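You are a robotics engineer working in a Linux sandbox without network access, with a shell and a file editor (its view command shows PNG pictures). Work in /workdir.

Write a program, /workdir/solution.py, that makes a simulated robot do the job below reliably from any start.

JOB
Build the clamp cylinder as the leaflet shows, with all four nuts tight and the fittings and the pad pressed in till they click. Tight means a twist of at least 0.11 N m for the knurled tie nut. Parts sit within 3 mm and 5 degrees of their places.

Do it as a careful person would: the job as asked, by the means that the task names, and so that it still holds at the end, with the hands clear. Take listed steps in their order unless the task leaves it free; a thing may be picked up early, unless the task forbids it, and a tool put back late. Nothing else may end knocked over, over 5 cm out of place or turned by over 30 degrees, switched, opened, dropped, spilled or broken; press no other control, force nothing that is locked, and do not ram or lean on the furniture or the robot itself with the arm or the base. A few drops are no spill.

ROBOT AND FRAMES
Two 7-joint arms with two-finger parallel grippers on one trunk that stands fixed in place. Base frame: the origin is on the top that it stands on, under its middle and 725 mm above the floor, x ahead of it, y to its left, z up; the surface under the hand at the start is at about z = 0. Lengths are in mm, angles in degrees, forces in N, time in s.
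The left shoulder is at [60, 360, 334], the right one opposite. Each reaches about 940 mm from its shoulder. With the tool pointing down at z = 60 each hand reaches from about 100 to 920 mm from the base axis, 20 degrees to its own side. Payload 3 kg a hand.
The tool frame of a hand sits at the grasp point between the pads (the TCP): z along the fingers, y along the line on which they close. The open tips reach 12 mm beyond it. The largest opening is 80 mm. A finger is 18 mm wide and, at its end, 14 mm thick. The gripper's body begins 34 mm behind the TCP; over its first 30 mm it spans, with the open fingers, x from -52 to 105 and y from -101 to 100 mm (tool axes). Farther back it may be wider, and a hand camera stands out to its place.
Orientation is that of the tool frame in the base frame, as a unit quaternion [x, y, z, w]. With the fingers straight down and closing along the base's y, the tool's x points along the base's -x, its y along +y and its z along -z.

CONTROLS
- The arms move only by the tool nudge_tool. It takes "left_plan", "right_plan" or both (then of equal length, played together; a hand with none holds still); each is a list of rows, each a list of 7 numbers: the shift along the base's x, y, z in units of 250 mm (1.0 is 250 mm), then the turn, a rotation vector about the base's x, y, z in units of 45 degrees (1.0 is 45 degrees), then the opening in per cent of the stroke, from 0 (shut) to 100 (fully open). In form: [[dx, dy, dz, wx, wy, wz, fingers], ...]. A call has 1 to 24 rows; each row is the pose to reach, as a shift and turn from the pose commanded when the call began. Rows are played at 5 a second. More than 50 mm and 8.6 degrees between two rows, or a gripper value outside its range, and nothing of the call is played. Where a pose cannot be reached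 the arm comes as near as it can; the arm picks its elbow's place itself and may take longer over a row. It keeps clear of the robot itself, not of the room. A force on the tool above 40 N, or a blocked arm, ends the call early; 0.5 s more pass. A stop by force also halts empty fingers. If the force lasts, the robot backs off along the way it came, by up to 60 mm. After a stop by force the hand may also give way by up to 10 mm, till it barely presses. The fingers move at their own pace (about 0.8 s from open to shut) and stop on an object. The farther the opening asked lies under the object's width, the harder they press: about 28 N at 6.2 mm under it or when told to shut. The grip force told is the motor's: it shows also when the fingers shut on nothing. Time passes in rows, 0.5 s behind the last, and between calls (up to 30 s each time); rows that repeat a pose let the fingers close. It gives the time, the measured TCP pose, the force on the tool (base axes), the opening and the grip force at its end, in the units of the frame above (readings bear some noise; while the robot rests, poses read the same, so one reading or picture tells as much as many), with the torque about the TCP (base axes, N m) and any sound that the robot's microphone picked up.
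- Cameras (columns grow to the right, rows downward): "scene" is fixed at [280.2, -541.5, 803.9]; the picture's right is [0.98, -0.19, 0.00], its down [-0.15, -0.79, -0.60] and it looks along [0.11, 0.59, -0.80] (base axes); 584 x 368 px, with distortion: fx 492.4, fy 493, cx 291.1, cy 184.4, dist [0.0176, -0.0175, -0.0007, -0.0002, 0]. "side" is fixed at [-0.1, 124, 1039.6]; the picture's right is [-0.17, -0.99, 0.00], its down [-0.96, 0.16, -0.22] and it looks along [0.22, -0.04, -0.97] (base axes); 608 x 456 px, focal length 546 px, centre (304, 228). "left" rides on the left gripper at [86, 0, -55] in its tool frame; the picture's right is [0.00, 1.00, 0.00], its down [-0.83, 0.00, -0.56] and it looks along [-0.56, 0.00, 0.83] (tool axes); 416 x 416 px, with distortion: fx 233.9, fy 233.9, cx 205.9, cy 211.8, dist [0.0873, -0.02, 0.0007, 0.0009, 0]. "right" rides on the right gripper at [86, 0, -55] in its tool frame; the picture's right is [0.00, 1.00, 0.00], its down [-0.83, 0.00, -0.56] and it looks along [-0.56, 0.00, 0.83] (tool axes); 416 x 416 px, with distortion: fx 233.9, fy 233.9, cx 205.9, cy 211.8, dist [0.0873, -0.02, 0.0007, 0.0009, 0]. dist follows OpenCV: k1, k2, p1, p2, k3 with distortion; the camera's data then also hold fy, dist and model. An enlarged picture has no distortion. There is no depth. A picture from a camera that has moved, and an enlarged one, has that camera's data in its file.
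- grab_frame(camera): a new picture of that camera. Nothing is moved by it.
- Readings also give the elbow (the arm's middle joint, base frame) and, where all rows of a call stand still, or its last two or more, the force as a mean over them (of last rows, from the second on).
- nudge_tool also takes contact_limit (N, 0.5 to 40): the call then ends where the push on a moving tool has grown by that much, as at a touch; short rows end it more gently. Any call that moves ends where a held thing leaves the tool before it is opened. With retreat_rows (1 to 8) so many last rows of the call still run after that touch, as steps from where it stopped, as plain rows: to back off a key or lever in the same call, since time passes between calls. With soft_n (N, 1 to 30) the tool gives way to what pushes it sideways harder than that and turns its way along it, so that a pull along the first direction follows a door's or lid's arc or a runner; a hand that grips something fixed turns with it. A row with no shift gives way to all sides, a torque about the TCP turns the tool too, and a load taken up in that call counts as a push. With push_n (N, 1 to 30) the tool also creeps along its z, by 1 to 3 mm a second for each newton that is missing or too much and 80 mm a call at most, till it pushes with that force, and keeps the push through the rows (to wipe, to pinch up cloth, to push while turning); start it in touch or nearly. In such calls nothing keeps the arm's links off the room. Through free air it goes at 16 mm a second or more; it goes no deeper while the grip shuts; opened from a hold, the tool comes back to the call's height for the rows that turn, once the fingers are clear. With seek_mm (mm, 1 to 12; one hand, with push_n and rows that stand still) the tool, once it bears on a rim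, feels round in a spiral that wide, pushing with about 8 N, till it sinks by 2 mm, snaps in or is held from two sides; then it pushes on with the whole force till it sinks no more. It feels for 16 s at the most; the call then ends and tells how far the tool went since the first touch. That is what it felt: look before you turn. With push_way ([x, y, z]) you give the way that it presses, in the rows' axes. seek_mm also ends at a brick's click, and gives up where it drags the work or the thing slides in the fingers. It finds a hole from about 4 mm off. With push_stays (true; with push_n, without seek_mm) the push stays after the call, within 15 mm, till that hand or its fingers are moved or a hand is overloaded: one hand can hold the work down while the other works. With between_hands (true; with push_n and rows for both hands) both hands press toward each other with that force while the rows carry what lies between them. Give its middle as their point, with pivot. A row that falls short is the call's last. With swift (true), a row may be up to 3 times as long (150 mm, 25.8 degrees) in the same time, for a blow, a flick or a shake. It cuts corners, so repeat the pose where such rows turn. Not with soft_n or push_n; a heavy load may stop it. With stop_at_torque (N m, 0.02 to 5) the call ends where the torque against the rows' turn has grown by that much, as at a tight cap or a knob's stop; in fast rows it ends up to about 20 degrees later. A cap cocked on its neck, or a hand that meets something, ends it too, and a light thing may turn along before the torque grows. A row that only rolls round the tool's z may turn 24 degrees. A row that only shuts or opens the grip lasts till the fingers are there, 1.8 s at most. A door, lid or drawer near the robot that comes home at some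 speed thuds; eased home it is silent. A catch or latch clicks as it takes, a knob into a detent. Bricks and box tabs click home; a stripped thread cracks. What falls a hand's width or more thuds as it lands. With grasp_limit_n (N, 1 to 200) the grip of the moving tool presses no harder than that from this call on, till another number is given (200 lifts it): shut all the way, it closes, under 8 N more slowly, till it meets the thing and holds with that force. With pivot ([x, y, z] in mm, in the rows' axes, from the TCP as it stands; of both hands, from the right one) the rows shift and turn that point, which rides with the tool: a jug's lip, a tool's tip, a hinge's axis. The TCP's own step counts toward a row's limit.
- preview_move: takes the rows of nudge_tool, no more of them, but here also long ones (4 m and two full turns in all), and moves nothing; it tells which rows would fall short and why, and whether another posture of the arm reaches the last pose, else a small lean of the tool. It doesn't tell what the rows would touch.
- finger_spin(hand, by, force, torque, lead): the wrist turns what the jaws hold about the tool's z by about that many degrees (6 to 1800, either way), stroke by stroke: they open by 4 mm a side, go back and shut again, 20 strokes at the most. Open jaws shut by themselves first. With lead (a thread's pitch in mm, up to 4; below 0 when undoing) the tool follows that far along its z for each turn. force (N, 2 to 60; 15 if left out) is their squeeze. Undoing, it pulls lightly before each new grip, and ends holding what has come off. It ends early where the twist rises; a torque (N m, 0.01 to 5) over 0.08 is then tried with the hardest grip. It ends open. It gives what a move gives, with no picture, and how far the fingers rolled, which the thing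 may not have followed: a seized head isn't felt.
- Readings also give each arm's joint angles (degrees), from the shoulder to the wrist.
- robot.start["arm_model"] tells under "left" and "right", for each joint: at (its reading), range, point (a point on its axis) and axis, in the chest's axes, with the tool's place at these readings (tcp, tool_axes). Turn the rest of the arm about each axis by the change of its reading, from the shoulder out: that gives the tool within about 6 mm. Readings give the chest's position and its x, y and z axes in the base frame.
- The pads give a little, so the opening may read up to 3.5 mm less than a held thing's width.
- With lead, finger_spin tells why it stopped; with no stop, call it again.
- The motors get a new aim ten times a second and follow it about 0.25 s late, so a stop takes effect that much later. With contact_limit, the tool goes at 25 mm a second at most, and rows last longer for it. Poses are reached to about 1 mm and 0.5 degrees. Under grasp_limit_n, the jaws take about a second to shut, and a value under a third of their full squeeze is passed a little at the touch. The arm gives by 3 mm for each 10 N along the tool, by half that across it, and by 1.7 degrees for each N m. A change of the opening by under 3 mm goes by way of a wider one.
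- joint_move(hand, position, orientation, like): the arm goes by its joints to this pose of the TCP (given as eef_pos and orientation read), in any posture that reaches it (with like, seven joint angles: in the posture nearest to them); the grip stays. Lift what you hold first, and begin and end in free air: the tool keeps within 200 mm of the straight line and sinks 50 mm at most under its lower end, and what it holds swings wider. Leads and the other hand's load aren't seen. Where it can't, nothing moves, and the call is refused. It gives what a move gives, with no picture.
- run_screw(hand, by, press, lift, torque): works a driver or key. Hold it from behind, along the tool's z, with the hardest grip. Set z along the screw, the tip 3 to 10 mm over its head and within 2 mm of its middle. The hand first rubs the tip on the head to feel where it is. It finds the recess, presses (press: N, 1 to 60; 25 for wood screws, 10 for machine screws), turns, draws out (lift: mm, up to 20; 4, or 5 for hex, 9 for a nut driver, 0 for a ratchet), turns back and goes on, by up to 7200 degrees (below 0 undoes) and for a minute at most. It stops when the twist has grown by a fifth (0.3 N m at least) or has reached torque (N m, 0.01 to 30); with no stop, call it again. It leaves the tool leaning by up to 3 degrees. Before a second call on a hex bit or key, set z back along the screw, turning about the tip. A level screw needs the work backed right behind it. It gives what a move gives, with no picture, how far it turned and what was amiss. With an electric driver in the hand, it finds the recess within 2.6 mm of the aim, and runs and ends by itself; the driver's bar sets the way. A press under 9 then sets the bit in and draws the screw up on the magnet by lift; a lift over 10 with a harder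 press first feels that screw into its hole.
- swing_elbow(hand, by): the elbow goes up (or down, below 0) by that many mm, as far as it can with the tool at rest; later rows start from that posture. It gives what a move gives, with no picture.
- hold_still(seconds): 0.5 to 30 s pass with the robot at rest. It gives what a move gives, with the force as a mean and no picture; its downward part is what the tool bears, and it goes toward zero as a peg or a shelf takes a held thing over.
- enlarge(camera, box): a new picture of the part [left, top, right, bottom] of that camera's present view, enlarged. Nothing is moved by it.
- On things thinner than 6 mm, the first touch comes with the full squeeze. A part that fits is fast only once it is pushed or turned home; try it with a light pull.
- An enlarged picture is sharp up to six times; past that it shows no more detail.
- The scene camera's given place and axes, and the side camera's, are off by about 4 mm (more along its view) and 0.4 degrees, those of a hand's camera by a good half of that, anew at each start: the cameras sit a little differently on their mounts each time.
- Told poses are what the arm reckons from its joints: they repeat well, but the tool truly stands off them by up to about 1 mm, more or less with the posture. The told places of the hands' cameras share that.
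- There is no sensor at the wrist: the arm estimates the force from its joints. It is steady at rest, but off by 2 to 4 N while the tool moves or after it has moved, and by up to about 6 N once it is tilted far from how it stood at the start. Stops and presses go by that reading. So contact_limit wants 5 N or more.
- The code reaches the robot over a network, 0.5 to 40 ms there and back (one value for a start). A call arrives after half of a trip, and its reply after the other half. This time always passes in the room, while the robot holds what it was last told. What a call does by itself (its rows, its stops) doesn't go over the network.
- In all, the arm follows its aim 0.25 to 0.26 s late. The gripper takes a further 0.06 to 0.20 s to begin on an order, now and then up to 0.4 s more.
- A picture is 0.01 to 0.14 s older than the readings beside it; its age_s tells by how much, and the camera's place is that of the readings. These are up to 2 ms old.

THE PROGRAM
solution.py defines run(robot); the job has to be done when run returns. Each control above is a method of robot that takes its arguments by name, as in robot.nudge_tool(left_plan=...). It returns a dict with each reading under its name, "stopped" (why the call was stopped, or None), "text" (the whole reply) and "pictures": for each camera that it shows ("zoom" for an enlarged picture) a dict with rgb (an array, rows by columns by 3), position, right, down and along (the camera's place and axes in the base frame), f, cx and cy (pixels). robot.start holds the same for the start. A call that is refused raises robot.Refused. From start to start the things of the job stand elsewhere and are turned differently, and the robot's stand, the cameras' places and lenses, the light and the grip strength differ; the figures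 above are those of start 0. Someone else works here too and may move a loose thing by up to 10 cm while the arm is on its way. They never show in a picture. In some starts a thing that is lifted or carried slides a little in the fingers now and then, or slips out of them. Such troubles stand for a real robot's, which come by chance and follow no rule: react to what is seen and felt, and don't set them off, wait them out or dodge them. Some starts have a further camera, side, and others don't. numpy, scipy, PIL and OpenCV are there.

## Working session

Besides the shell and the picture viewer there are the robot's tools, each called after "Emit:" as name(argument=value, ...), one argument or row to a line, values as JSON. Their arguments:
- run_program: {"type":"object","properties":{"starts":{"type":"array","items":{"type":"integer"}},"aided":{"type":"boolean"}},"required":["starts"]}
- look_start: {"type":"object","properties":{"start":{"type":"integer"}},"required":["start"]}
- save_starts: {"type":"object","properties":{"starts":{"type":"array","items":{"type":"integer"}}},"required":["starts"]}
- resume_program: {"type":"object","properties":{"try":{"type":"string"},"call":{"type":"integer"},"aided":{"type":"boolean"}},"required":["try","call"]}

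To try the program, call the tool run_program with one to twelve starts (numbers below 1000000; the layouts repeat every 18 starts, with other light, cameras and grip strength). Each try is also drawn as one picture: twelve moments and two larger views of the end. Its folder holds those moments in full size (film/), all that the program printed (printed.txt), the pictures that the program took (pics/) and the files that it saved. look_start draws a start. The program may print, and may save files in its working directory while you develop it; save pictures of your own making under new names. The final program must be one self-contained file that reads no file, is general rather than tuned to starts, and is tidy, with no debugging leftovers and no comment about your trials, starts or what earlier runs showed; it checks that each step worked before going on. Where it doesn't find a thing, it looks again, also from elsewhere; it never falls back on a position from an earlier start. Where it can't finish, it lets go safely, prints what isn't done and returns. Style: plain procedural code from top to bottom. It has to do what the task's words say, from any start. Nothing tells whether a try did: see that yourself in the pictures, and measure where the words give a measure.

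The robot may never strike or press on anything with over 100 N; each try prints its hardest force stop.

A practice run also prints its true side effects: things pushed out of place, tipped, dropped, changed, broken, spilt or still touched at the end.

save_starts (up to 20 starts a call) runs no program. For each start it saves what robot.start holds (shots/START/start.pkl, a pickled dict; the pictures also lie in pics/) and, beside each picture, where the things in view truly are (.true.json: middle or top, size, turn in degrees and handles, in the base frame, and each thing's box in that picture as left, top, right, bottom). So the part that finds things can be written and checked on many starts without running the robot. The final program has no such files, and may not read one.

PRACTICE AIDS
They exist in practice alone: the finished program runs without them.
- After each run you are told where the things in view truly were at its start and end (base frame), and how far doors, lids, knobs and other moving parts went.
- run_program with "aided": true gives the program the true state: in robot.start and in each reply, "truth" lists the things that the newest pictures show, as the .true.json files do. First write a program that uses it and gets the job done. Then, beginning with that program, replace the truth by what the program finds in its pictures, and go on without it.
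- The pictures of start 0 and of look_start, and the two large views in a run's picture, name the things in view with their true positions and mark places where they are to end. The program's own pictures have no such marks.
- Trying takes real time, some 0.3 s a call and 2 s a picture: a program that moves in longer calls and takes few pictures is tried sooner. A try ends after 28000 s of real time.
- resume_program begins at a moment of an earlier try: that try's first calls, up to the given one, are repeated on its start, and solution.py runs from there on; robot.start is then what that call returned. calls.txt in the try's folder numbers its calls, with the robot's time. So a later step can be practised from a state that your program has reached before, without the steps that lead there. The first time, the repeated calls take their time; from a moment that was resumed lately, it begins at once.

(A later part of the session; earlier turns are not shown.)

```bash
cd /workdir && cat src/30_vision.py src/40_finding.py
```

```text
# ---------------------------------------------------------------- pictures

def camera_pose(picture):
    pose = shift(*picture["position"])
    axes = np.array([picture["right"], picture["down"], picture["along"]]).T
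    pose[:3, :3] = Rotation.from_matrix(axes).as_matrix()
    return pose


def take_view(cell, hand, box):
    """An enlarged picture of a hand's camera with its geometry, and what of the hand and its load covers it."""
    picture = ask(cell, "enlarge", camera=hand, box=[int(round(v)) for v in box])["pictures"]["zoom"]
    tool = camera_pose(picture) @ inverse(CAMERA)
    held = cell["held"][hand]
    return {"rgb": picture["rgb"].astype(np.float32), "f": picture["f"], "tool": tool,
            "centre": np.array([picture["cx"], picture["cy"]]) - 0.5, "camera": tool @ cell["mount"][hand],
            "hand": [(finger_shape(width(cell, hand)) + HAND_BODY[:1], tool)],
            "load": [(SHAPES[held["kind"]], tool @ held["pose"])] if held else [],
            "table": cell["table colour"].get(hand)}


def whole_view(cell, hand, tool):
    """The hand camera's geometry at a tool pose, without a picture."""
    lens = cell["lens"][hand]
    return {"camera": tool @ cell["mount"][hand], "f": lens["f"], "rgb": lens["rgb"],
            "centre": np.array([lens["cx"], lens["cy"]])}


def look_at(cell, hand, points, margin):
    """A picture enlarged so that it shows these points with a margin round them."""
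    whole = whole_view(cell, hand, tool_pose(cell, hand))
    size = np.array(whole["rgb"].shape[1::-1])
    around = np.reshape(points, (-1, 1, 3)) + margin * np.vstack([np.eye(3), -np.eye(3)])
    pixels = np.clip(project(whole, around.reshape(-1, 3)), 0, size)
    half = np.clip(np.ptp(pixels, axis=0).max() / 2, size.min() / 12, size.min() / 2)
    middle = np.clip((pixels.min(axis=0) + pixels.max(axis=0)) / 2, half, size - half)
    return take_view(cell, hand, [*middle - half, *middle + half])


def eye_of(view):
    return view["camera"][:3, 3]


def project(view, points):
    local = (points - eye_of(view)) @ view["camera"][:3, :3]
    return view["centre"] + view["f"] * local[..., :2] / np.maximum(local[..., 2:], 1.0)


def on_level(view, pixels, height):
    """Where the rays through pixels meet a level plane."""
    flat = (np.asarray(pixels) - view["centre"]) / view["f"]
    rays = flat @ view["camera"][:3, :2].T + view["camera"][:3, 2]
    return eye_of(view) + rays * (height - eye_of(view)[2]) / np.minimum(rays[..., 2:], -0.05)


def pixels_per_mm(view, point):
    return view["f"] / max((point - eye_of(view)) @ view["camera"][:3, 2], 20.0)


def in_frame(view, pixels, margin=2):
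    return ((pixels > margin) & (pixels < np.array(view["rgb"].shape[1::-1]) - 1 - margin)).all(axis=-1)


def sample(image, pixels):
    """Image values at a two-dimensional array of pixel places."""
    return cv2.remap(image, pixels.astype(np.float32), None, cv2.INTER_LINEAR, borderMode=cv2.BORDER_REPLICATE)


def blurred(view, blur):
    key = "blurred", round(blur, 1)
    if key not in view:
        view[key] = cv2.GaussianBlur(view["rgb"], (0, 0), key[1])
    return view[key]


# ---------------------------------------------------------------- fitting outlines

ON_TABLE = (20, 20, 0, 0, 0, 20)


def edge_pixels(view, edges):
    """Where edge samples lie in the picture, and the direction across each."""
    pixels = project(view, edges[:, :3])
    along = project(view, edges[:, :3] + 0.01 * edges[:, 3:]) - pixels
    return pixels, along[:, ::-1] * [1, -1] / (length(along)[:, None] + 1e-12)


def edge_strength(view, pixels, across, blur):
    """From 0 to 1: how clearly an edge of the expected direction runs through each pixel."""
    image = blurred(view, blur)

    def change(way):
        return length(sample(image, pixels + blur * way) - sample(image, pixels - blur * way))

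    excess = np.maximum(change(across) - 2 * change(across[..., ::-1] * [1, -1]) - 1.0, 0)
    return excess / (excess + 6.0) * in_frame(view, pixels)


def slide_to_edges(view, edges, reach, axes=np.eye(3)[:2]):
    """The shift along two axes, within reach, that lays the edges best on those of the picture, and its score."""
    edges = edges[::max(1, len(edges) // 120)]
    scale = pixels_per_mm(view, edges[:, :3].mean(axis=0))
    across = edge_pixels(view, edges)[1]
    pitch = max(reach / 10, 1 / scale)
    ticks = np.arange(-np.ceil(reach / pitch), np.ceil(reach / pitch) + 1) * pitch
    shifts = np.array(list(itertools.product(ticks, ticks))) @ axes
    pixels = project(view, edges[:, :3] + shifts[:, None])
    scores = edge_strength(view, pixels, across, max(1.0, round(1.4 * pitch * scale) / 2)).mean(axis=1)
    return shifts[scores.argmax()], scores.max()


def nearest_edges(view, edges, window):
    """For each edge sample: pixels across to the clearest edge nearby, and a weight."""
    pixels, across = edge_pixels(view, edges)
    ticks = np.arange(-window - 1, window + 1.01, 0.25)
    profile = sample(blurred(view, 1.0), pixels[:, None] + ticks[:, None] * across[:, None])
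    slope, ticks = length(profile[:, 8:] - profile[:, :-8]), ticks[4:-4]
    best = (slope * np.exp(-0.5 * (ticks / window) ** 2)).argmax(axis=1)
    near = np.clip(best[:, None] + np.arange(-6, 7), 0, len(ticks) - 1)
    peak = np.take_along_axis(slope, near, axis=1)
    top = peak.max(axis=1)
    mass = np.maximum(peak - 0.7 * top[:, None], 1e-9)
    usable = in_frame(view, pixels) & (best > 0) & (best < len(ticks) - 1)
    return (mass * ticks[near]).sum(axis=1) / mass.sum(axis=1), usable * np.clip((top - 4) / 25, 0, 1)


def settle_on_edges(seen, pose, freedom, windows=(6, 4, 3, 2, 2)):
    """Moves a pose till its edges lie on those of the pictures.

    seen holds pairs of a view and edge samples that ride with the pose; freedom tells how far
    the pose may be off along and about the base axes.
    """
    freedom = np.diag(freedom) if np.ndim(freedom) == 1 else freedom
    origin, total = pose[:3, 3], np.zeros(6)
    for window in windows:
        normal, pull = np.eye(6), -total
        step = freedom @ total
        spin = turn(*step[3:])[:3, :3]
        for view, edges in seen:
            if len(edges) == 0:
                continue
            arms = (edges[:, :3] - origin) @ spin.T
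            edges = np.hstack([origin + step[:3] + arms, edges[:, 3:] @ spin.T])
            miss, weight = nearest_edges(view, edges, window)
            pixels, across = edge_pixels(view, edges)
            motions = list(np.eye(3)) + [np.radians(np.cross(axis, arms)) for axis in np.eye(3)]
            slopes = np.array([((project(view, edges[:, :3] + 0.01 * motion) - pixels) * across).sum(axis=1)
                               for motion in motions]).T @ freedom * 100
            weight = 0.3 * weight / (1 + (2 * miss / window) ** 2) ** 2
            normal, pull = normal + (slopes.T * weight) @ slopes, pull + slopes.T @ (weight * miss)
        total = total + np.linalg.solve(normal, pull)
    return displaced(pose, freedom @ total)


def support(view, edges):
    """From 0 to 1: how well the picture bears these edges out."""
    if len(edges) < 8:
        return 0.0
    pixels, across = edge_pixels(view, edges)
    blur = max(1.0, 0.2 * pixels_per_mm(view, edges[0, :3]))
    strength = edge_strength(view, pixels[None], across, blur)
    return float(strength.sum() / max(in_frame(view, pixels).sum(), 0.6 * len(edges)))


def fit_shape(view, shape, pose, reach, freedom=ON_TABLE, covers=(), axes=np.eye(3)[:2]):
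    """The pose near a guess at which a shape fits the picture, and the support for it."""
    edges = outline(shape, pose, eye_of(view), covers)
    if len(edges) < 8:
        return pose, 0.0
    if reach:
        pose = shift(*slide_to_edges(view, edges, reach, axes)[0]) @ pose
        edges = outline(shape, pose, eye_of(view), covers)
    wide = np.clip(0.8 * pixels_per_mm(view, pose[:3, 3]), 3, 8)
    for windows in ((wide, wide, wide, 0.7 * wide), (0.7 * wide, 0.6 * wide, 0.5 * wide, 0.5 * wide)):
        pose = settle_on_edges([(view, edges)], pose, freedom, windows)
        edges = outline(shape, pose, eye_of(view), covers)
    return pose, support(view, edges)


def fit_in_views(views, shape, pose, freedom, covers=()):
    """The pose, very near a guess, that suits several pictures at once."""
    seen = [(view, outline(shape, pose, eye_of(view), [*view["hand"], *view["load"], *covers])) for view in views]
    return settle_on_edges(seen, pose, freedom, (8, 8, 6, 4, 3, 3))


def pad_edges(side, opening):
    """The clearest edges of one finger's pad, in the tool frame."""
    ends = [((9, 0, 10.55), (9, 7.5, 10.55)), ((9, 9.5, 9), (9, 9.45, -4)), ((9, 14.37, 8), (9, 14.37, -3)),
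            ((-9, 0.5, -4.45), (-9, 7.5, -4.45)), ((8, 8.6, -4.45), (-8, 8.6, -4.45))]
    return np.vstack([line(*[(x, side * (opening / 2 + y), z) for x, y, z in pair], 0.6) for pair in ends])


def calibrate_camera(cell, hand):
    """Finds how the camera sits on the hand from where it sees the open fingers."""
    pads = [pad_edges(side, width(cell, hand)) for side in (-1, 1)]
    views = [dict(look_at(cell, hand, apply(tool_pose(cell, hand), edges[:, :3]), 9), camera=CAMERA)
             for edges in pads]
    slides = [slide_to_edges(view, edges, 8, CAMERA[:3, :2].T)[0] for view, edges in zip(views, pads)]
    apart = 2 * pads[1][:, 1].mean()
    first = np.mean(slides, axis=0)
    ray = np.vstack(pads)[:, :3].mean(axis=0) + first - CAMERA[:3, 3]
    first += ray * (apart / (apart + slides[1][1] - slides[0][1]) - 1)
    seen = [(view, edges + np.r_[first, 0, 0, 0]) for view, edges in zip(views, pads)]
    seeming = settle_on_edges(seen, shift(*first), (3, 3, 3, 0.2, 0, 0.2), (8, 8, 6, 4, 3, 3))
    mount = inverse(seeming) @ CAMERA
    if min(support(dict(view, camera=mount), edges) for view, edges in zip(views, pads)) > 0.2:
        cell["mount"][hand] = mount


# ---------------------------------------------------------------- finding things

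WELL_SEEN = 0.42
LEAFLET_SLOPE = turn(y=-55.6)


def colour_mask(view, colour):
    """The pixels of one colour, judged against the table's. Metal shows by its edges alone."""
    tone = np.log((blurred(view, 0.8) + 4) / (view["table"] + 4))
    red, yellow, light = tone[..., 0] - tone[..., 1], tone[..., 1] - tone[..., 2], tone.mean(axis=2)
    plain = (abs(red) < 0.2) & (abs(yellow + 0.05) < 0.27)
    if colour == "metal":
        light = cv2.GaussianBlur(light, (0, 0), max(0.7, view["f"] / 700))
        contrast = cv2.morphologyEx(light, cv2.MORPH_GRADIENT, np.ones((3 + 2 * int(view["f"] / 600),) * 2))
        return plain & (contrast > 0.11)
    return {"red": (red > 0.28) & (yellow < 0.1),
            "cyan": red < -0.33,
            "blue": yellow < -0.28,
            "yellow": yellow > 0.24,
            "wood": (red > 0.07) & (yellow > 0.05) & (yellow < 0.4),
            "black": plain & (light < np.median(light) - 0.42)}[colour]


def patches(view, colour):
    """Patches of a colour: the middle in pixels, its place at half a part's height and its radius."""
    mask = colour_mask(view, colour).astype(np.uint8)
    mask = cv2.morphologyEx(mask, cv2.MORPH_CLOSE, np.ones((5, 5) if colour in ("metal", "blue") else (3, 3)))
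    found = []
    for contour in cv2.findContours(mask, cv2.RETR_LIST, cv2.CHAIN_APPROX_NONE)[0]:
        pixel, radius = cv2.minEnclosingCircle(contour)
        spot = on_level(view, pixel, 12)
        radius = (radius + 0.5) / pixels_per_mm(view, spot)
        if cv2.contourArea(contour, oriented=True) < -4 and 3.5 < radius < 130:
            found.append((np.array(pixel), spot, radius))
    return sorted(found, key=lambda patch: -patch[2])


def kinds_like(colour, radius):
    """The parts that can show as a patch of this colour and size."""
    return [kind for kind, shape in SHAPES.items() if shape[0]["colour"] == colour and kind != "gasket rest"
            and 0.5 * shape[0]["half"].max() < radius < 1.5 * length(np.ptp(corners(shape), axis=0)) / 2 + 5]


def colour_share(view, kind, pose):
    """How much of a part's first solid shows in its own colour."""
    solid = SHAPES[kind][0]
    if solid["colour"] == "metal":
        return 1.0
    grid = np.array(list(itertools.product(np.linspace(-0.9, 0.9, 9), repeat=3)))
    points = apply(pose, solid["middle"] + grid * solid["half"])
    pixels = project(view, points[distance_to([solid], pose, points) < 0])
    return sample(colour_mask(view, solid["colour"]).astype(np.float32), pixels[None]).mean()


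def spun(pose, about, angle):
    return shift(*about) @ turn(z=angle) @ shift(*-about) @ pose


def search_pose(view, shape, guesses, reach, covers):
    """Guesses, each slid to where it fits best, with their scores, the best first."""
    slid = []
    for pose in guesses:
        edges = outline(shape, pose, eye_of(view), covers)
        step, score = slide_to_edges(view, edges, reach) if len(edges) > 8 else (np.zeros(3), 0)
        slid.append((shift(*step) @ pose, score))
    return sorted(slid, key=lambda pair: -pair[1])


def fit_resting(view, shape, resting, pixel, covers):
    """The best pose and its support for a shape that rests in a given way with its first solid near a pixel."""
    middle = shape[0]["middle"]
    spot = on_level(view, pixel, apply(resting, middle)[2])
    pose = shift(*spot - apply(resting, middle)) @ resting
    reach = 22 if shape[0]["colour"] == "metal" else 5 + shape[0]["half"].max() / 4
    if shape[0]["round"] and abs(resting[2, 2]) > 0.9:
        guesses = search_pose(view, shape, [pose], reach, covers)
    else:
        guesses = search_pose(view, shape, [spun(pose, spot, a) for a in range(0, 360, 15)], reach, covers)[:2]
        guesses += [(spun(pose, apply(pose, middle), 180), score) for pose, score in guesses]
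        for step in (5, 1.7):
            guesses = [search_pose(view, shape, [spun(pose, apply(pose, middle), a) for a in (-step, 0, step)],
                                   reach * step / 10, covers)[0] for pose, _ in guesses]
    return max((fit_shape(view, shape, pose, 3, covers=covers) for pose, _ in guesses), key=lambda pair: pair[1])


def evidence(view, shape, pose, borne_out, covers):
    """Grows with the length of the edges that a fit explains, so that fuller explanations win."""
    edges = outline(shape, pose, eye_of(view), covers)
    cells = np.round(project(view, edges[:, :3]) / (3 * pixels_per_mm(view, pose[:3, 3])))
    return (borne_out - 0.3) * len(np.unique(cells, axis=0))


def recognise(cell, view, kinds, pixel):
    """The thing of one of these kinds that shows at a pixel, or None."""
    covers, fits = view["hand"] + view["load"], []
    for fallen in (False, True):
        for kind in kinds:
            shape = shape_of(cell, kind)
            for resting in resting_poses(kind):
                if (lean(resting) > 1) == fallen:
                    pose, borne_out = fit_resting(view, shape, resting, pixel, covers)
                    if borne_out > WELL_SEEN + 0.08 * fallen and colour_share(view, kind, pose) > 0.2:
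                        thing = {"kind": kind, "pose": pose, "support": borne_out}
                        fits.append((evidence(view, shape, pose, borne_out, covers), thing))
        if any(thing["support"] > 0.58 for _, thing in fits):
            break
    return max(fits, key=lambda fit: fit[0])[1] if fits else None


def find_leaflet(view):
    """The leaflet as a thing, from its blue panel and the lines between its panels."""
    lines = [line((x, -205, 0), (x, 205, 0), 8) for x in (0, 94, 179)]
    lines += [line((8, y, 0), (240, y, 0), 8) for y in (-208, -102, 0, 102, 208)]
    lines, panel = np.vstack(lines), apply(LEAFLET_SLOPE, [42, -153, 0])
    ground = [(42 + x, -153 + y, 0) for x in (-17, 17) for y in (-33, 33)]
    blue = colour_mask(view, "blue").astype(np.float32)
    best = {"kind": "leaflet", "pose": None, "support": 0.0}
    for pixel, _, radius in patches(view, "blue"):
        for yaw in range(-30, 31, 2) if 35 < radius < 85 else ():
            pose = shift(*on_level(view, pixel, panel[2])) @ turn(z=yaw) @ shift(*-panel) @ LEAFLET_SLOPE
            edges = np.hstack([apply(pose, lines[:, :3]), lines[:, 3:] @ pose[:3, :3].T])
            edges = edges[in_frame(view, project(view, edges[:, :3]))]
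            if len(edges) > len(lines) / 2:
                step, score = slide_to_edges(view, edges, 20)
                pose = shift(*step) @ pose
                if score > best["support"] and sample(blue, project(view, apply(pose, ground))[None]).min() > 0.4:
                    best.update(pose=pose, support=score)
    return best


def things_of(cell, kind):
    """The listed things of a kind, those that stand and are well seen first."""
    things = [thing for thing in cell["things"] if thing["kind"] == kind]
    return sorted(things, key=lambda thing: -thing["support"] - 0.3 * abs(thing["pose"][2, 2]))


def lies_about(cell, kind):
    """Whether a thing of this kind is neither built in nor in a hand."""
    used = sum(part["kind"] == kind for part in [*cell["built"], *cell["held"].values()] if part)
    return used < (len(TIE_RODS) if kind == "nut" else 1)


def forget(cell, thing):
    cell["things"] = [other for other in cell["things"] if other is not thing]


def note(cell, thing):
    """Lists a thing. Of the large ones only the newest is kept."""
    if thing["kind"] in ("foot", "leaflet", "fitting block", "gasket rest"):
        cell["things"] = [other for other in cell["things"] if other["kind"] != thing["kind"]]
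    cell["things"] = cell["things"] + [thing]
    if thing["kind"] == "gasket" and not things_of(cell, "gasket rest"):
        note(cell, {"kind": "gasket rest", "pose": shift(*thing["pose"][:2, 3]), "support": thing["support"]})


def shape_of(cell, kind):
    """A kind's shape; that of the foot takes in the parts built onto it."""
    built = cell["built"] if kind == "foot" else []
    return SHAPES[kind] + [solid for part in built for solid in moved(SHAPES[part["kind"]], part["at"])]


def surroundings(cell, but=None):
    """Pairs of shape and pose for all that stands on or by the table."""
    bases = [(ARM_BASE, shift(*arm["point"][0, :2])) for arm in cell["arm"].values()]
    things = [(shape_of(cell, thing["kind"]), thing["pose"]) for thing in cell["things"] if thing is not but]
    return [(POST, shift()), (WALL, shift())] + bases + things


def accounted_for(cell, view, spot):
    """Whether the ray to a spot meets the hand or something known."""
    ray = spot + np.linspace(-0.03, 0.9, 200)[:, None] * (eye_of(view) - spot)
    return any(distance_to([dict(solid, bore=0) for solid in shape], pose, ray).min() < 4
               for shape, pose in view["hand"] + view["load"] + surroundings(cell)
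               if shape[0] is not SHAPES["gasket rest"][0])


def still_there(cell, view, thing):
    """False if the picture shows the thing's place well, but not the thing."""
    shape, pose = shape_of(cell, thing["kind"]), thing["pose"]
    covers = view["hand"] + view["load"] + surroundings(cell, thing)
    points = apply(pose, corners(shape[:1]))
    if not in_frame(view, project(view, points)).all() or in_sight(points, eye_of(view), covers).mean() < 0.7:
        return True
    if shape[0]["colour"] != "metal" and shape[0]["half"][0] < 20:
        return colour_share(view, thing["kind"], pose) > 0.2
    return slide_to_edges(view, outline(shape, pose, eye_of(view)), 3)[1] > 0.27


def scan(cell, hand, near=None):
    """Brings the list of things up to date with what a hand's camera sees, or with that near one spot."""
    whole = take_view(cell, hand, [0, 0, *cell["lens"][hand]["rgb"].shape[1::-1]])
    if whole["table"] is None:
        whole["table"] = cell["table colour"][hand] = np.median(whole["rgb"][:240].reshape(-1, 3), axis=0)
    if near is None:
        leaflet = find_leaflet(whole)
        if leaflet["support"] > max([0.36] + [old["support"] - 0.05 for old in things_of(cell, "leaflet")]):
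            note(cell, leaflet)

    def matters(spot):
        within = length(spot[:2] - eye_of(whole)[:2]) < 1.5 * eye_of(whole)[2] and 0 < spot[0] < FARTHEST - 20
        return within and (near is None or length(spot[:2] - near[:2]) < 140)

    for thing in cell["things"]:
        if thing["kind"] not in ("leaflet", "gasket rest") and matters(thing["pose"][:3, 3]):
            if not still_there(cell, whole, thing):
                forget(cell, thing)
    for colour in ("blue", "wood", "red", "cyan", "yellow", "metal", "black"):
        for pixel, spot, radius in patches(whole, colour):
            kinds = [kind for kind in kinds_like(colour, radius) if lies_about(cell, kind)]
            if kinds and matters(spot) and not accounted_for(cell, whole, spot):
                size = max(length(np.ptp(corners(SHAPES[kind]), axis=0)) for kind in kinds)
                view = look_at(cell, hand, spot, 12 + 0.6 * size)
                thing = recognise(cell, view, kinds, project(view, spot))
                if thing:
                    note(cell, thing)
```

```bash
cd /workdir && cat src/50_moving.py src/60_grasping.py
```

```text
# ---------------------------------------------------------------- keeping clear

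AMPLE = 30.0


def hand_shape(opening):
    return finger_shape(opening) + HAND_BODY


def other_hand(hand):
    return HANDS[hand == "left"]


def gaps(shape, poses, others):
    """For each pose of a shape, how far it keeps from other shapes, up to AMPLE."""
    poses = np.asarray(poses)
    points = rim_points(shape, 9) @ poses[:, :3, :3].transpose(0, 2, 1) + poses[:, None, :3, 3]
    low, high = points.min(axis=1) - AMPLE, points.max(axis=1) + AMPLE
    nearest = np.full(len(poses), AMPLE)
    for other, at in others:
        box = apply(at, corners(other))
        near = ((low < box.max(axis=0)) & (high > box.min(axis=0))).all(axis=1) & (nearest > -3)
        if near.any():
            nearest[near] = np.minimum(nearest[near], distance_to(other, at, points[near]).min(axis=1))
            theirs = apply(at, rim_points(other, max(6, np.ptp(box, axis=0).max() / 25)))
            local = (theirs - poses[near, None, :3, 3]) @ poses[near, :3, :3]
            nearest[near] = np.minimum(nearest[near], distance_to(shape, shift(), local).min(axis=1))
    return nearest


def lowest(shape, poses):
    """For each pose of a shape, its height over the table."""
    poses = np.asarray(poses)
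    return (poses[:, 2, :3] @ rim_points(shape, 3).T).min(axis=1) + poses[:, 2, 3]


def arm_balls(arm, postures):
    """Middles and radii of balls that cover an arm; the first three are at its shoulder."""
    _, points, axes = arm_at(arm, np.asarray(postures))
    shoulder, elbow, wrist = points[:, 1], points[:, 3], points[:, 5]
    inward = -np.sign(arm["point"][0, 1]) * axes[:, 5]
    middles = [shoulder - 70 * axes[:, 1], shoulder + 70 * axes[:, 1], (shoulder + elbow) / 2, elbow,
               (elbow + wrist) / 2 + 35 * inward, wrist, wrist + 78 * inward]
    return np.stack(middles, axis=1), np.array([62, 62, 75, 100, 80, 60, 56])


def arm_obstacles(cell, hand, posture):
    """An arm and its hand as shapes that the other must keep clear of."""
    arm = cell["arm"][hand]
    middles, radii = arm_balls(arm, [posture])
    links = [([cylinder(radius, -radius, radius, "paper")], shift(*middle)) for middle, radius in zip(middles[0], radii)]
    return links + [(hand_shape(OPEN), arm_at(arm, posture[None])[0][0])]


def guarded_zones(cell):
    """The room round the arms' bases that the robot does not let a hand into."""
    return [(BASE_GUARD, shift(*arm["point"][0, :2])) for arm in cell["arm"].values()]


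def room_for_arm(cell, hand, postures, others):
    middles, radii = arm_balls(cell["arm"][hand], postures)
    return np.min([(distance_to(shape, at, middles) - radii)[:, 3:].min(axis=1) for shape, at in others], axis=0)


# ---------------------------------------------------------------- travelling

CRUISING_HEIGHTS = (70, 120, 160, 200, 250, 310, 370, 430)
ARRIVED = 7.0


def at_height(pose, height):
    return shift(z=max(0.0, height - pose[2, 3])) @ pose


def straight(start, end, pace):
    """Poses from start, left out, to end."""
    step = step_between(start, end)
    count = int(np.ceil(max(length(step[:3]) / pace, length(step[3:]) / 7.5) - 0.02))
    return [displaced(start, step * (i + 1) / count) for i in range(count)]


def beeline(arm, start, end):
    """Poses on a straight way from start to end, or None if the arm cannot follow it."""
    poses = straight(start, end, 42)
    postures, spare = postures_for(arm, [start] + poses)
    smooth = abs(np.diff(postures, axis=0)).max(initial=0) < 25
    return poses if smooth and spare.min() >= min(spare[0], 1) else None


def sweep(arm, start, end):
    """Poses from start to end along which all joints turn evenly, or None if either is out of reach."""
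    (first, last), spare = postures_for(arm, [start, end])
    for count in range(1, 90) if spare[0] > -20 and spare[1] > 0 else ():
        share = np.linspace(0, 1, count + 1)
        poses = arm_at(arm, first + share[:, None] * (last - first))[0]
        poses[:, 2, 3] = start[2, 3] + share * (end[2, 3] - start[2, 3])
        steps = np.array([step_between(*pair) for pair in zip(poses, poses[1:])])
        if length(steps[:, :3]).max() < 42 and length(steps[:, 3:]).max() < 8:
            return [*poses[1:-1], end]
    return None


def ways(arm, start, goal):
    """Ways that the arm can take: up, across and down, the low and direct ones first."""
    midway = shift(370, 100 * np.sign(arm["point"][0, 1])) @ pointing_down()
    for detour, height, across in itertools.product((0, 1, 2), CRUISING_HEIGHTS, (beeline, sweep)):
        stops = [at_height(pose, height if detour < 2 else 0) for pose in (start, goal)]
        stops[1:1] = [at_height(midway, height)] * (detour > 0)
        legs = [across(arm, *pair) for pair in zip(stops, stops[1:])]
        if all(leg is not None for leg in legs):
            yield straight(start, stops[0], 25) + sum(legs, []) + straight(stops[-1], goal, 30)


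def route(cell, hand, goal):
    """The first way to a goal that leaves the hand and its load enough room, else the roomiest free one, else None."""
    start, held = tool_pose(cell, hand), cell["held"][hand]
    others = surroundings(cell) + arm_obstacles(cell, other_hand(hand), joints(cell, other_hand(hand)))
    shape = hand_shape(max(cell["opening"][hand], width(cell, hand)))

    def room(poses):
        free = np.minimum(gaps(shape, poses, others + guarded_zones(cell)), lowest(shape, poses))
        if held:
            free = np.minimum(free, gaps(SHAPES[held["kind"]], np.asarray(poses) @ held["pose"], others))
        postures, spare = postures_for(cell["arm"][hand], poses)
        return np.minimum(free, np.where(spare > -20, room_for_arm(cell, hand, postures, others), -1))

    def wanted(poses):
        """Less room will do near the ends of the way."""
        steps = np.array([[step_between(end, pose) for end in (start, goal)] for pose in poses])
        return np.minimum((at_ends - 1 + 0.15 * length(steps[..., [0, 1, 3, 4, 5]])).min(axis=1), 20)

    at_ends = np.minimum(room([start, goal]), 6)
    best, least_lack = None, 15
    for poses in ways(cell["arm"][hand], start, goal):
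        samples = poses + [displaced(a, step_between(a, b) / 2) for a, b in zip([start] + poses, poses)]
        free = room(samples)
        lack = (wanted(samples) - free).max()
        if lack < least_lack - 1 and free.min() > min(at_ends.min() - 1, 3):
            best, least_lack = poses, lack
        if least_lack < 1:
            break
    return best


def follow(cell, hand, poses):
    """Plays poses as rows; False if the robot was stopped."""
    while poses:
        start = tool_pose(cell, hand)
        poses = straight(start, poses[0], 44)[:-1] + poses
        if play(cell, hand, [step_between(start, pose) for pose in poses[:24]])["stopped"]:
            return False
        poses = poses[24:]
    return True


def is_at(cell, hand, pose, within=3.0):
    step = step_between(tool_pose(cell, hand), pose)
    return length(step[:3]) < within and length(step[3:]) < within / 2


def straighten_arm(cell, hand, goal):
    """Brings the arm to a pose nearby in the planned posture, if its rows have left it in another."""
    posture = postures_for(cell["arm"][hand], [goal])[0][0]
    if not is_at(cell, hand, goal, ARRIVED) or abs(joints(cell, hand) - posture).max() > 25:
        try:
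            call(cell, "joint_move", hand=hand, position=goal[:3, 3].tolist(), like=posture.tolist(),
                 orientation=Rotation.from_matrix(goal[:3, :3]).as_quat().tolist())
        except Setback:
            elbows = arm_at(cell["arm"][hand], np.array([joints(cell, hand), posture]))[1][:, 3, 2]
            if elbows[1] > elbows[0] + 5:
                call(cell, "swing_elbow", hand=hand, by=float(elbows[1] - elbows[0]))


def travel(cell, hand, goal):
    """Takes a hand to a pose in free air."""
    if is_at(cell, hand, goal, ARRIVED):
        return
    poses = route(cell, hand, goal)
    if poses and not follow(cell, hand, poses):
        raise Setback("the hand was stopped on its way")
    if poses and is_at(cell, hand, goal, 80):
        straighten_arm(cell, hand, goal)
    if not is_at(cell, hand, goal, ARRIVED):
        cell["unreached"].append((hand, goal))
        raise Setback("the hand has no way to its goal")


def move_to(cell, hand, goal, pace=20.0, **options):
    """A short straight move."""
    return nudge(cell, hand, step_between(tool_pose(cell, hand), goal), pace, **options)


def parking_pose(cell, hand):
    shoulder = cell["arm"][hand]["point"][0]
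    return shift(*shoulder[:2]) @ turn(z=55 * np.sign(shoulder[1])) @ shift(330, 0, 400) @ pointing_down()


def parked_arm(cell, hand):
    return arm_obstacles(cell, hand, postures_for(cell["arm"][hand], [parking_pose(cell, hand)])[0][0])


def is_parked(cell, hand):
    return is_at(cell, hand, parking_pose(cell, hand), ARRIVED)


def take_over(cell, hand):
    """Gets the other arm out of this hand's way."""
    travel(cell, other_hand(hand), parking_pose(cell, other_hand(hand)))


# ---------------------------------------------------------------- searching

LOOKOUTS = [("left", 470, 300, 390, 0, 34), ("right", 470, -200, 390, 0, 34), ("right", 560, -20, 380, 0, 12),
            ("right", 330, -30, 260, 0, 25), ("left", 370, 470, 330, 0, 25), ("right", 520, -330, 330, -30, 5),
            ("left", 330, 170, 260, -40, 10), ("right", 380, -150, 240, 60, 5)]


def search(cell, found):
    """Looks over the table from one lookout after another till found() holds."""
    for hand, x, y, z, yaw, tilt in LOOKOUTS:
        if found():
            return True
        try:
            if length(tool_pose(cell, other_hand(hand))[:2, 3] - [x, y]) < 450 or cell["built"]:
                take_over(cell, hand)
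            travel(cell, hand, shift(x, y, z) @ pointing_down(yaw, tilt))
            scan(cell, hand)
        except Setback:
            continue
    return found()


def find(cell, kind):
    if not search(cell, lambda: things_of(cell, kind)):
        raise NotDone(f"the {kind} is nowhere to be seen")
    return things_of(cell, kind)[0]


# ---------------------------------------------------------------- choosing a grasp

GRIPS = {  # height of the fingertips over the part's bottom, its width there, the hardest squeeze
    "foot": (101, 65.1, 200), "gasket": (0.4, 49.0, 3), "barrel": (46, 45.8, 200), "piston": (81, 11.6, 200),
    "buffer ring": (2, 27.9, 10), "head": (7, 58.0, 200), "bush": (13.5, 24.8, 200), "nut": (2.5, 15.4, 200),
    "red fitting": (14, 14.9, 200), "blue fitting": (14, 14.9, 200), "pad": (5, 25.9, 200),
}
FINGER_ROOM = 12.0


def grasp(kind, tilt, aside=0.0):
    """The tool's pose in a part's frame, tilted from the part's axis and set aside from it toward the wrist."""
    slant = np.radians(tilt)
    height = GRIPS[kind][0] + 4 + 3 * abs(np.cos(slant)) + 5 * abs(np.sin(slant))
    if abs(tilt) > 100:
        height = height_of(kind) - 15
    return shift(np.sign(tilt) * aside, 0, height) @ pointing_down(0, tilt) @ shift(z=-5)


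def grasps(kind, pose):
    """Grasps that may suit a part as it rests, each with what speaks against it, the best first."""
    if lean(pose) < 45 or lean(pose) > 135 and kind in RINGS:
        holds = [(grasp(kind, tilt), abs(tilt) / 5 + 2 * (tilt < 0)) for tilt in (0, 12, -12, 24, -21, -28, 33, 42, 48, 56)]
        holds += [(shift(z=min(2.5, height_of(kind) / 4)) @ grasp(kind, tilt, 4), 22) for tilt in (-30, 51.5)]
    elif lean(pose) < 135:
        aside = 12 if kind == "head" else max(0, 13 - GRIPS[kind][1] / 2)
        holds = [(grasp(kind, tilt, aside * (tilt != -90)), abs(tilt) / 20) for tilt in (-26, -41, -44, 49, -90, 131)]
    else:
        holds = [(grasp(kind, -131, 12 if kind == "head" else 5), 0), (grasp(kind, 180), 0)]
    sites = [(shift(), 0)]
    if kind == "head":
        sites = [(shift(x, y) @ turn(z=90 * (y != 0) + flip), abs(x) / 4 + abs(y) / 1.5)
                 for x, y in ((0, 0), (16, 0), (-16, 0), (0, 23), (0, -23)) for flip in (0, 180)]
    if kind == "foot":
        sites = [(turn(z=spin), 0) for spin in (45, 135, 225, 315)]
    holds = [(site @ hold, cost + extra) for hold, cost in holds for site, extra in sites]
    free = gaps(hand_shape(GRIPS[kind][1] + FINGER_ROOM), [hold for hold, _ in holds], [(SHAPES[kind], shift())])
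    return sorted((pair for pair, gap in zip(holds, free) if gap > 1), key=lambda pair: pair[1])


def alike(kind, pose):
    """The poses that a part's symmetry makes equal to this one, as far as they keep its y axis level."""
    if not SHAPES[kind][0]["round"]:
        return [pose]
    level = np.degrees(np.arctan2(pose[2, 1], pose[2, 0]))
    spins = range(0, 360, 10) if abs(pose[2, 2]) > 0.7 else (level, level + 180)
    flips = [shift(), shift(z=height_of(kind)) @ turn(y=180)] if kind in RINGS else [shift()]
    return [pose @ turn(z=spin) @ flip for spin in spins for flip in flips]


def awkwardness(cell, hands, tools, opening, others, margin, rise=80):
    """For each hand: what speaks against each tool pose, endless where it will not do, and the postures.

    The hand has to keep margin from other things, there and on its way up by rise.
    """
    tools, shape = np.array(tools), hand_shape(opening)
    raised = shift(z=rise) @ tools
    free = np.where((tools[:, 2, 2] < -0.4) & (lowest(shape, tools) > 1), AMPLE, 0.0)
    for poses in (tools, (tools + raised) / 2, raised):
        if (free > margin).any():
            free[free > margin] = np.minimum(free[free > margin], gaps(shape, poses[free > margin], others))
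    fit, result = free > margin, {}
    for hand in hands:
        cost, postures = np.full(len(tools), np.inf), np.zeros((len(tools), 7))
        if fit.any():
            parked, both = parked_arm(cell, other_hand(hand)), np.vstack([tools[fit], raised[fit]])
            angles, spare = postures_for(cell["arm"][hand], both)
            room = np.minimum(room_for_arm(cell, hand, angles, others + parked), gaps(shape, both, parked))
            leeway = gaps(shape, both, guarded_zones(cell))
            strain = 50 / np.maximum(spare, 3) + 100 / np.maximum(room, 8) + np.maximum(abs(angles[:, 4]) - 50, 0) / 8
            strain += 4 * np.maximum(14 - leeway, 0)
            strain[(spare < 3) | (room < 8) | (leeway < 0)] = np.inf
            cost[fit] = strain.reshape(2, -1).max(axis=0) + 8 * margin ** 2 / free[fit]
            postures[fit] = angles[:fit.sum()]
        for failed in (pose for whose, pose in cell["unreached"] if whose == hand):
            steps = np.array([step_between(failed, tool) for tool in tools])
            cost[(length(steps[:, :2]) < 25) & (length(steps[:, 3:]) < 25)] += 50
        result[hand] = cost, postures
    return result


def can_be_gripped(cell, kind, pose, others, margin):
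    opening, poses = GRIPS[kind][1] + FINGER_ROOM, alike(kind, pose)
    return any(np.isfinite(cost).any() for hold, _ in grasps(kind, pose) for cost, _ in
               awkwardness(cell, HANDS, [pose @ hold for pose in poses], opening, others, margin).values())


def plan_transfer(cell, thing, goals):
    """The best hand and grasp to take a thing to one of the goal poses, or None."""
    kind, others = thing["kind"], surroundings(cell, thing)
    opening, starts = GRIPS[kind][1] + FINGER_ROOM, alike(kind, thing["pose"])
    best = {"cost": np.inf}
    for hold, cost in grasps(kind, thing["pose"]):
        if cost + 7 > best["cost"]:
            break
        picks = awkwardness(cell, HANDS, [pose @ hold for pose in starts], opening, others, 2.5)
        hands = [hand for hand in HANDS if cost + picks[hand][0].min() < best["cost"]]
        places = awkwardness(cell, hands, [pose @ hold for pose in goals], opening, others, 1.0) if hands else {}
        for hand in hands:
            (pick, first), (place, second) = picks[hand], places[hand]
            total = (pick + abs(first - joints(cell, hand)).max(axis=1) / 80)[:, None] + place
            total += cost + 3 * is_parked(cell, hand) + abs(first[:, None] - second).max(axis=2) / 80
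            i, j = np.unravel_index(total.argmin(), total.shape)
            if total[i, j] < best["cost"]:
                best = {"cost": total[i, j], "hand": hand, "hold": hold, "start": starts[i], "goal": goals[j]}
    return best if "hand" in best else None


def best_goal(cell, hand, goals):
    """Of several poses for the part in a hand, the index of the one that is easiest to reach, or None."""
    held = cell["held"][hand]
    tools = [pose @ inverse(held["pose"]) for pose in goals]
    opening = GRIPS[held["kind"]][1] + FINGER_ROOM
    cost, postures = awkwardness(cell, [hand], tools, opening, surroundings(cell), 0.3)[hand]
    cost += abs(postures - joints(cell, hand)).max(axis=1) / 80
    return cost.argmin() if np.isfinite(cost).any() else None


def free_places(cell, thing, resting):
    """Poses for setting a thing down where there is much room and both hands reach."""
    spots = np.array([(x, y, 10.0) for x in range(220, 461, 30) for y in range(-210, 211, 30)])
    room = np.min([distance_to(shape, pose, spots) for shape, pose in surroundings(cell, thing)], axis=0)
    merit = np.minimum(room, 110) - 0.15 * abs(spots[:, 1])
    return [shift(*spots[i, :2]) @ turn(z=yaw) @ resting for i in np.argsort(-merit)[:3] for yaw in range(0, 360, 20)]


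# ---------------------------------------------------------------- taking and putting down

def look_at_part(cell, hand, kind, pose, margin=6):
    return look_at(cell, hand, apply(pose, corners(SHAPES[kind])), margin)


def open_fingers(cell, hand, opening):
    cell["held"][hand] = None
    set_fingers(cell, hand, opening, grasp_limit_n=200)


def busy_hand(cell):
    return next((hand for hand in HANDS if cell["held"][hand]), None)


def has_slipped(cell, hand):
    return width(cell, hand) < cell["held"][hand]["width"] - 6


def check_grip(cell, hand):
    """Looks at the held part and takes note of how far it has sunk or tipped between the pads since the first look."""
    held, tool = cell["held"][hand], tool_pose(cell, hand)
    if has_slipped(cell, hand):
        raise Setback("the part has slipped out of the fingers")
    shape, before = SHAPES[held["kind"]], held.get("seems", held["pose"])
    view = look_at_part(cell, hand, held["kind"], tool @ held["pose"], 9)
    view, fingers = dict(view, camera=cell["mount"][hand]), [(view["hand"][0][0], shift())]
    sinking, freedom = np.array([-tool[2, :3] * [1, 0, 1], np.zeros(3)]), np.zeros((6, 6))
    freedom[:3, 0], freedom[1, 1], freedom[:, 2] = 2 * sinking[0], 0.5, step_between(before, turn(y=3) @ before)
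    seems, borne_out = fit_shape(view, shape, before, 0, freedom, fingers)
    if "seems" not in held:
        held.update(seems=seems, support=borne_out)
        return
    if borne_out < 0.85 * held["support"]:
        fits = [fit_shape(view, shape, turn(y=tilt) @ before, 10, freedom, fingers, sinking) for tilt in range(-18, 19, 6)]
        seems = max(fits + [(seems, borne_out + 0.08)], key=lambda fit: fit[1])[0]
    slide, edges = seems @ inverse(before), outline(shape, before, eye_of(view), fingers)
    pixels, across = edge_pixels(view, edges)
    change = abs(((project(view, apply(slide, edges[:, :3])) - pixels) * across).sum(axis=1))
    if change.sum() > 0.45 * len(change) * pixels_per_mm(view, before[:3, 3]):
        held.update(pose=slide @ held["pose"], seems=seems)


def pick_up(cell, thing, plan):
    """Closes in on a part, looking at it on the way, and grips it."""
    hand, hold, pose, kind = plan["hand"], plan["hold"], plan["start"], thing["kind"]
    shape, (_, thickness, squeeze) = SHAPES[kind], GRIPS[kind]
    take_over(cell, hand)
    cell["opening"][hand] = thickness + FINGER_ROOM
    travel(cell, hand, shift(z=80) @ pose @ hold)
    scan(cell, hand, pose[:3, 3])
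    others, views, rise = surroundings(cell, thing), [], 4 * (kind == "gasket")
    over = apply(pose, corners(shape))[:, 2].max() + 8 - lowest(finger_shape(0), [pose @ hold])[0]
    for height, reach in ((over, 12), (0, 5)):
        view = look_at_part(cell, hand, kind, pose, reach)
        pose, borne_out = fit_shape(view, shape, pose, reach, (20, 20, rise, 0, 0, 5), view["hand"] + others)
        if borne_out < 0.8 * WELL_SEEN or colour_share(view, kind, pose) < 0.2:
            forget(cell, thing)
            raise Setback("the part is no longer where it was seen")
        views.append(view)
        pose = thing["pose"] = fit_in_views(views, shape, pose, (3, 3, rise, 0, 0, 3), others)
        if shape[0]["round"] and abs(pose[2, 2]) > 0.7:
            pose[:3, :3] = plan["start"][:3, :3]
        if gaps(hand_shape(cell["opening"][hand]), [pose @ hold], others)[0] < 0.5:
            raise Setback("something is in the hand's way")
        move_to(cell, hand, shift(z=height) @ pose @ hold, **({} if height else {"pace": 5, "contact_limit": 8}))
        if not is_at(cell, hand, shift(z=height) @ pose @ hold, ARRIVED if height else 3):
            cell["unreached"].append((hand, pose @ hold))
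            raise Setback("the fingers do not get to the part")
    set_fingers(cell, hand, 0, 2, grasp_limit_n=squeeze)
    forget(cell, thing)
    if not -4 < width(cell, hand) - thickness < 2:
        raise Setback("the fingers did not close on the part")
    gripped = inverse(tool_pose(cell, hand)) @ pose
    gripped[1, 3] = 0
    cell["held"][hand] = {"kind": kind, "pose": gripped, "width": width(cell, hand), "tries": 0}
    check_grip(cell, hand)
    if nudge(cell, hand, [0, 0, 30], 10)["stopped"]:
        raise Setback("the part did not come up with the hand")


def put_down(cell, hand, goal):
    """Sets the held part on the table at a pose and lists it there."""
    held = cell["held"][hand]
    travel(cell, hand, shift(z=25) @ goal @ inverse(held["pose"]))
    check_grip(cell, hand)
    goal = shift(z=0.3 - lowest(SHAPES[held["kind"]], [goal])[0]) @ goal
    tool = goal @ inverse(held["pose"])
    move_to(cell, hand, shift(z=8 + max(0, 2 - lowest(hand_shape(OPEN), [tool])[0])) @ tool, 6)
    nudge(cell, hand, [0, 0, -8.3], 2, contact_limit=6)
    open_fingers(cell, hand, held["width"] + FINGER_ROOM)
    note(cell, {"kind": held["kind"], "pose": goal, "support": 1.0})
    nudge(cell, hand, [0, 0, 45], 12)


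def give_back(cell, hand):
    """Sets the held part down at a free place, as near to upright as its grasp allows."""
    held = cell["held"][hand]
    as_held = tool_pose(cell, hand) @ held["pose"]
    as_held[:3, 3] -= [*as_held[:2, 3], lowest(SHAPES[held["kind"]], [as_held])[0]]
    for drop, resting in itertools.product((4, 16), resting_poses(held["kind"])[held["kind"] == "gasket":] + [as_held]):
        places = free_places(cell, None, shift(z=drop) @ resting)
        index = best_goal(cell, hand, places)
        if index is not None:
            put_down(cell, hand, places[index])
            return
    raise Setback("there is no place to set the part down")


def make_handy(cell, thing):
    """Takes a part that cannot go straight to its seat to a free place, and there nearer to upright."""
    kind, now = thing["kind"], lean(thing["pose"])
    for resting in sorted(resting_poses(kind)[kind == "gasket":], key=lean):
        for drop in (0, 12) if 45 < lean(resting) < now - 45 else (0,):
            if now - 135 < lean(resting) < now + 45:
                plan = plan_transfer(cell, thing, free_places(cell, thing, shift(z=drop) @ resting))
                if plan:
                    pick_up(cell, thing, plan)
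                    put_down(cell, plan["hand"], plan["goal"])
                    return
    forget(cell, thing)
    raise Setback("no hand can take the part where it lies")
```

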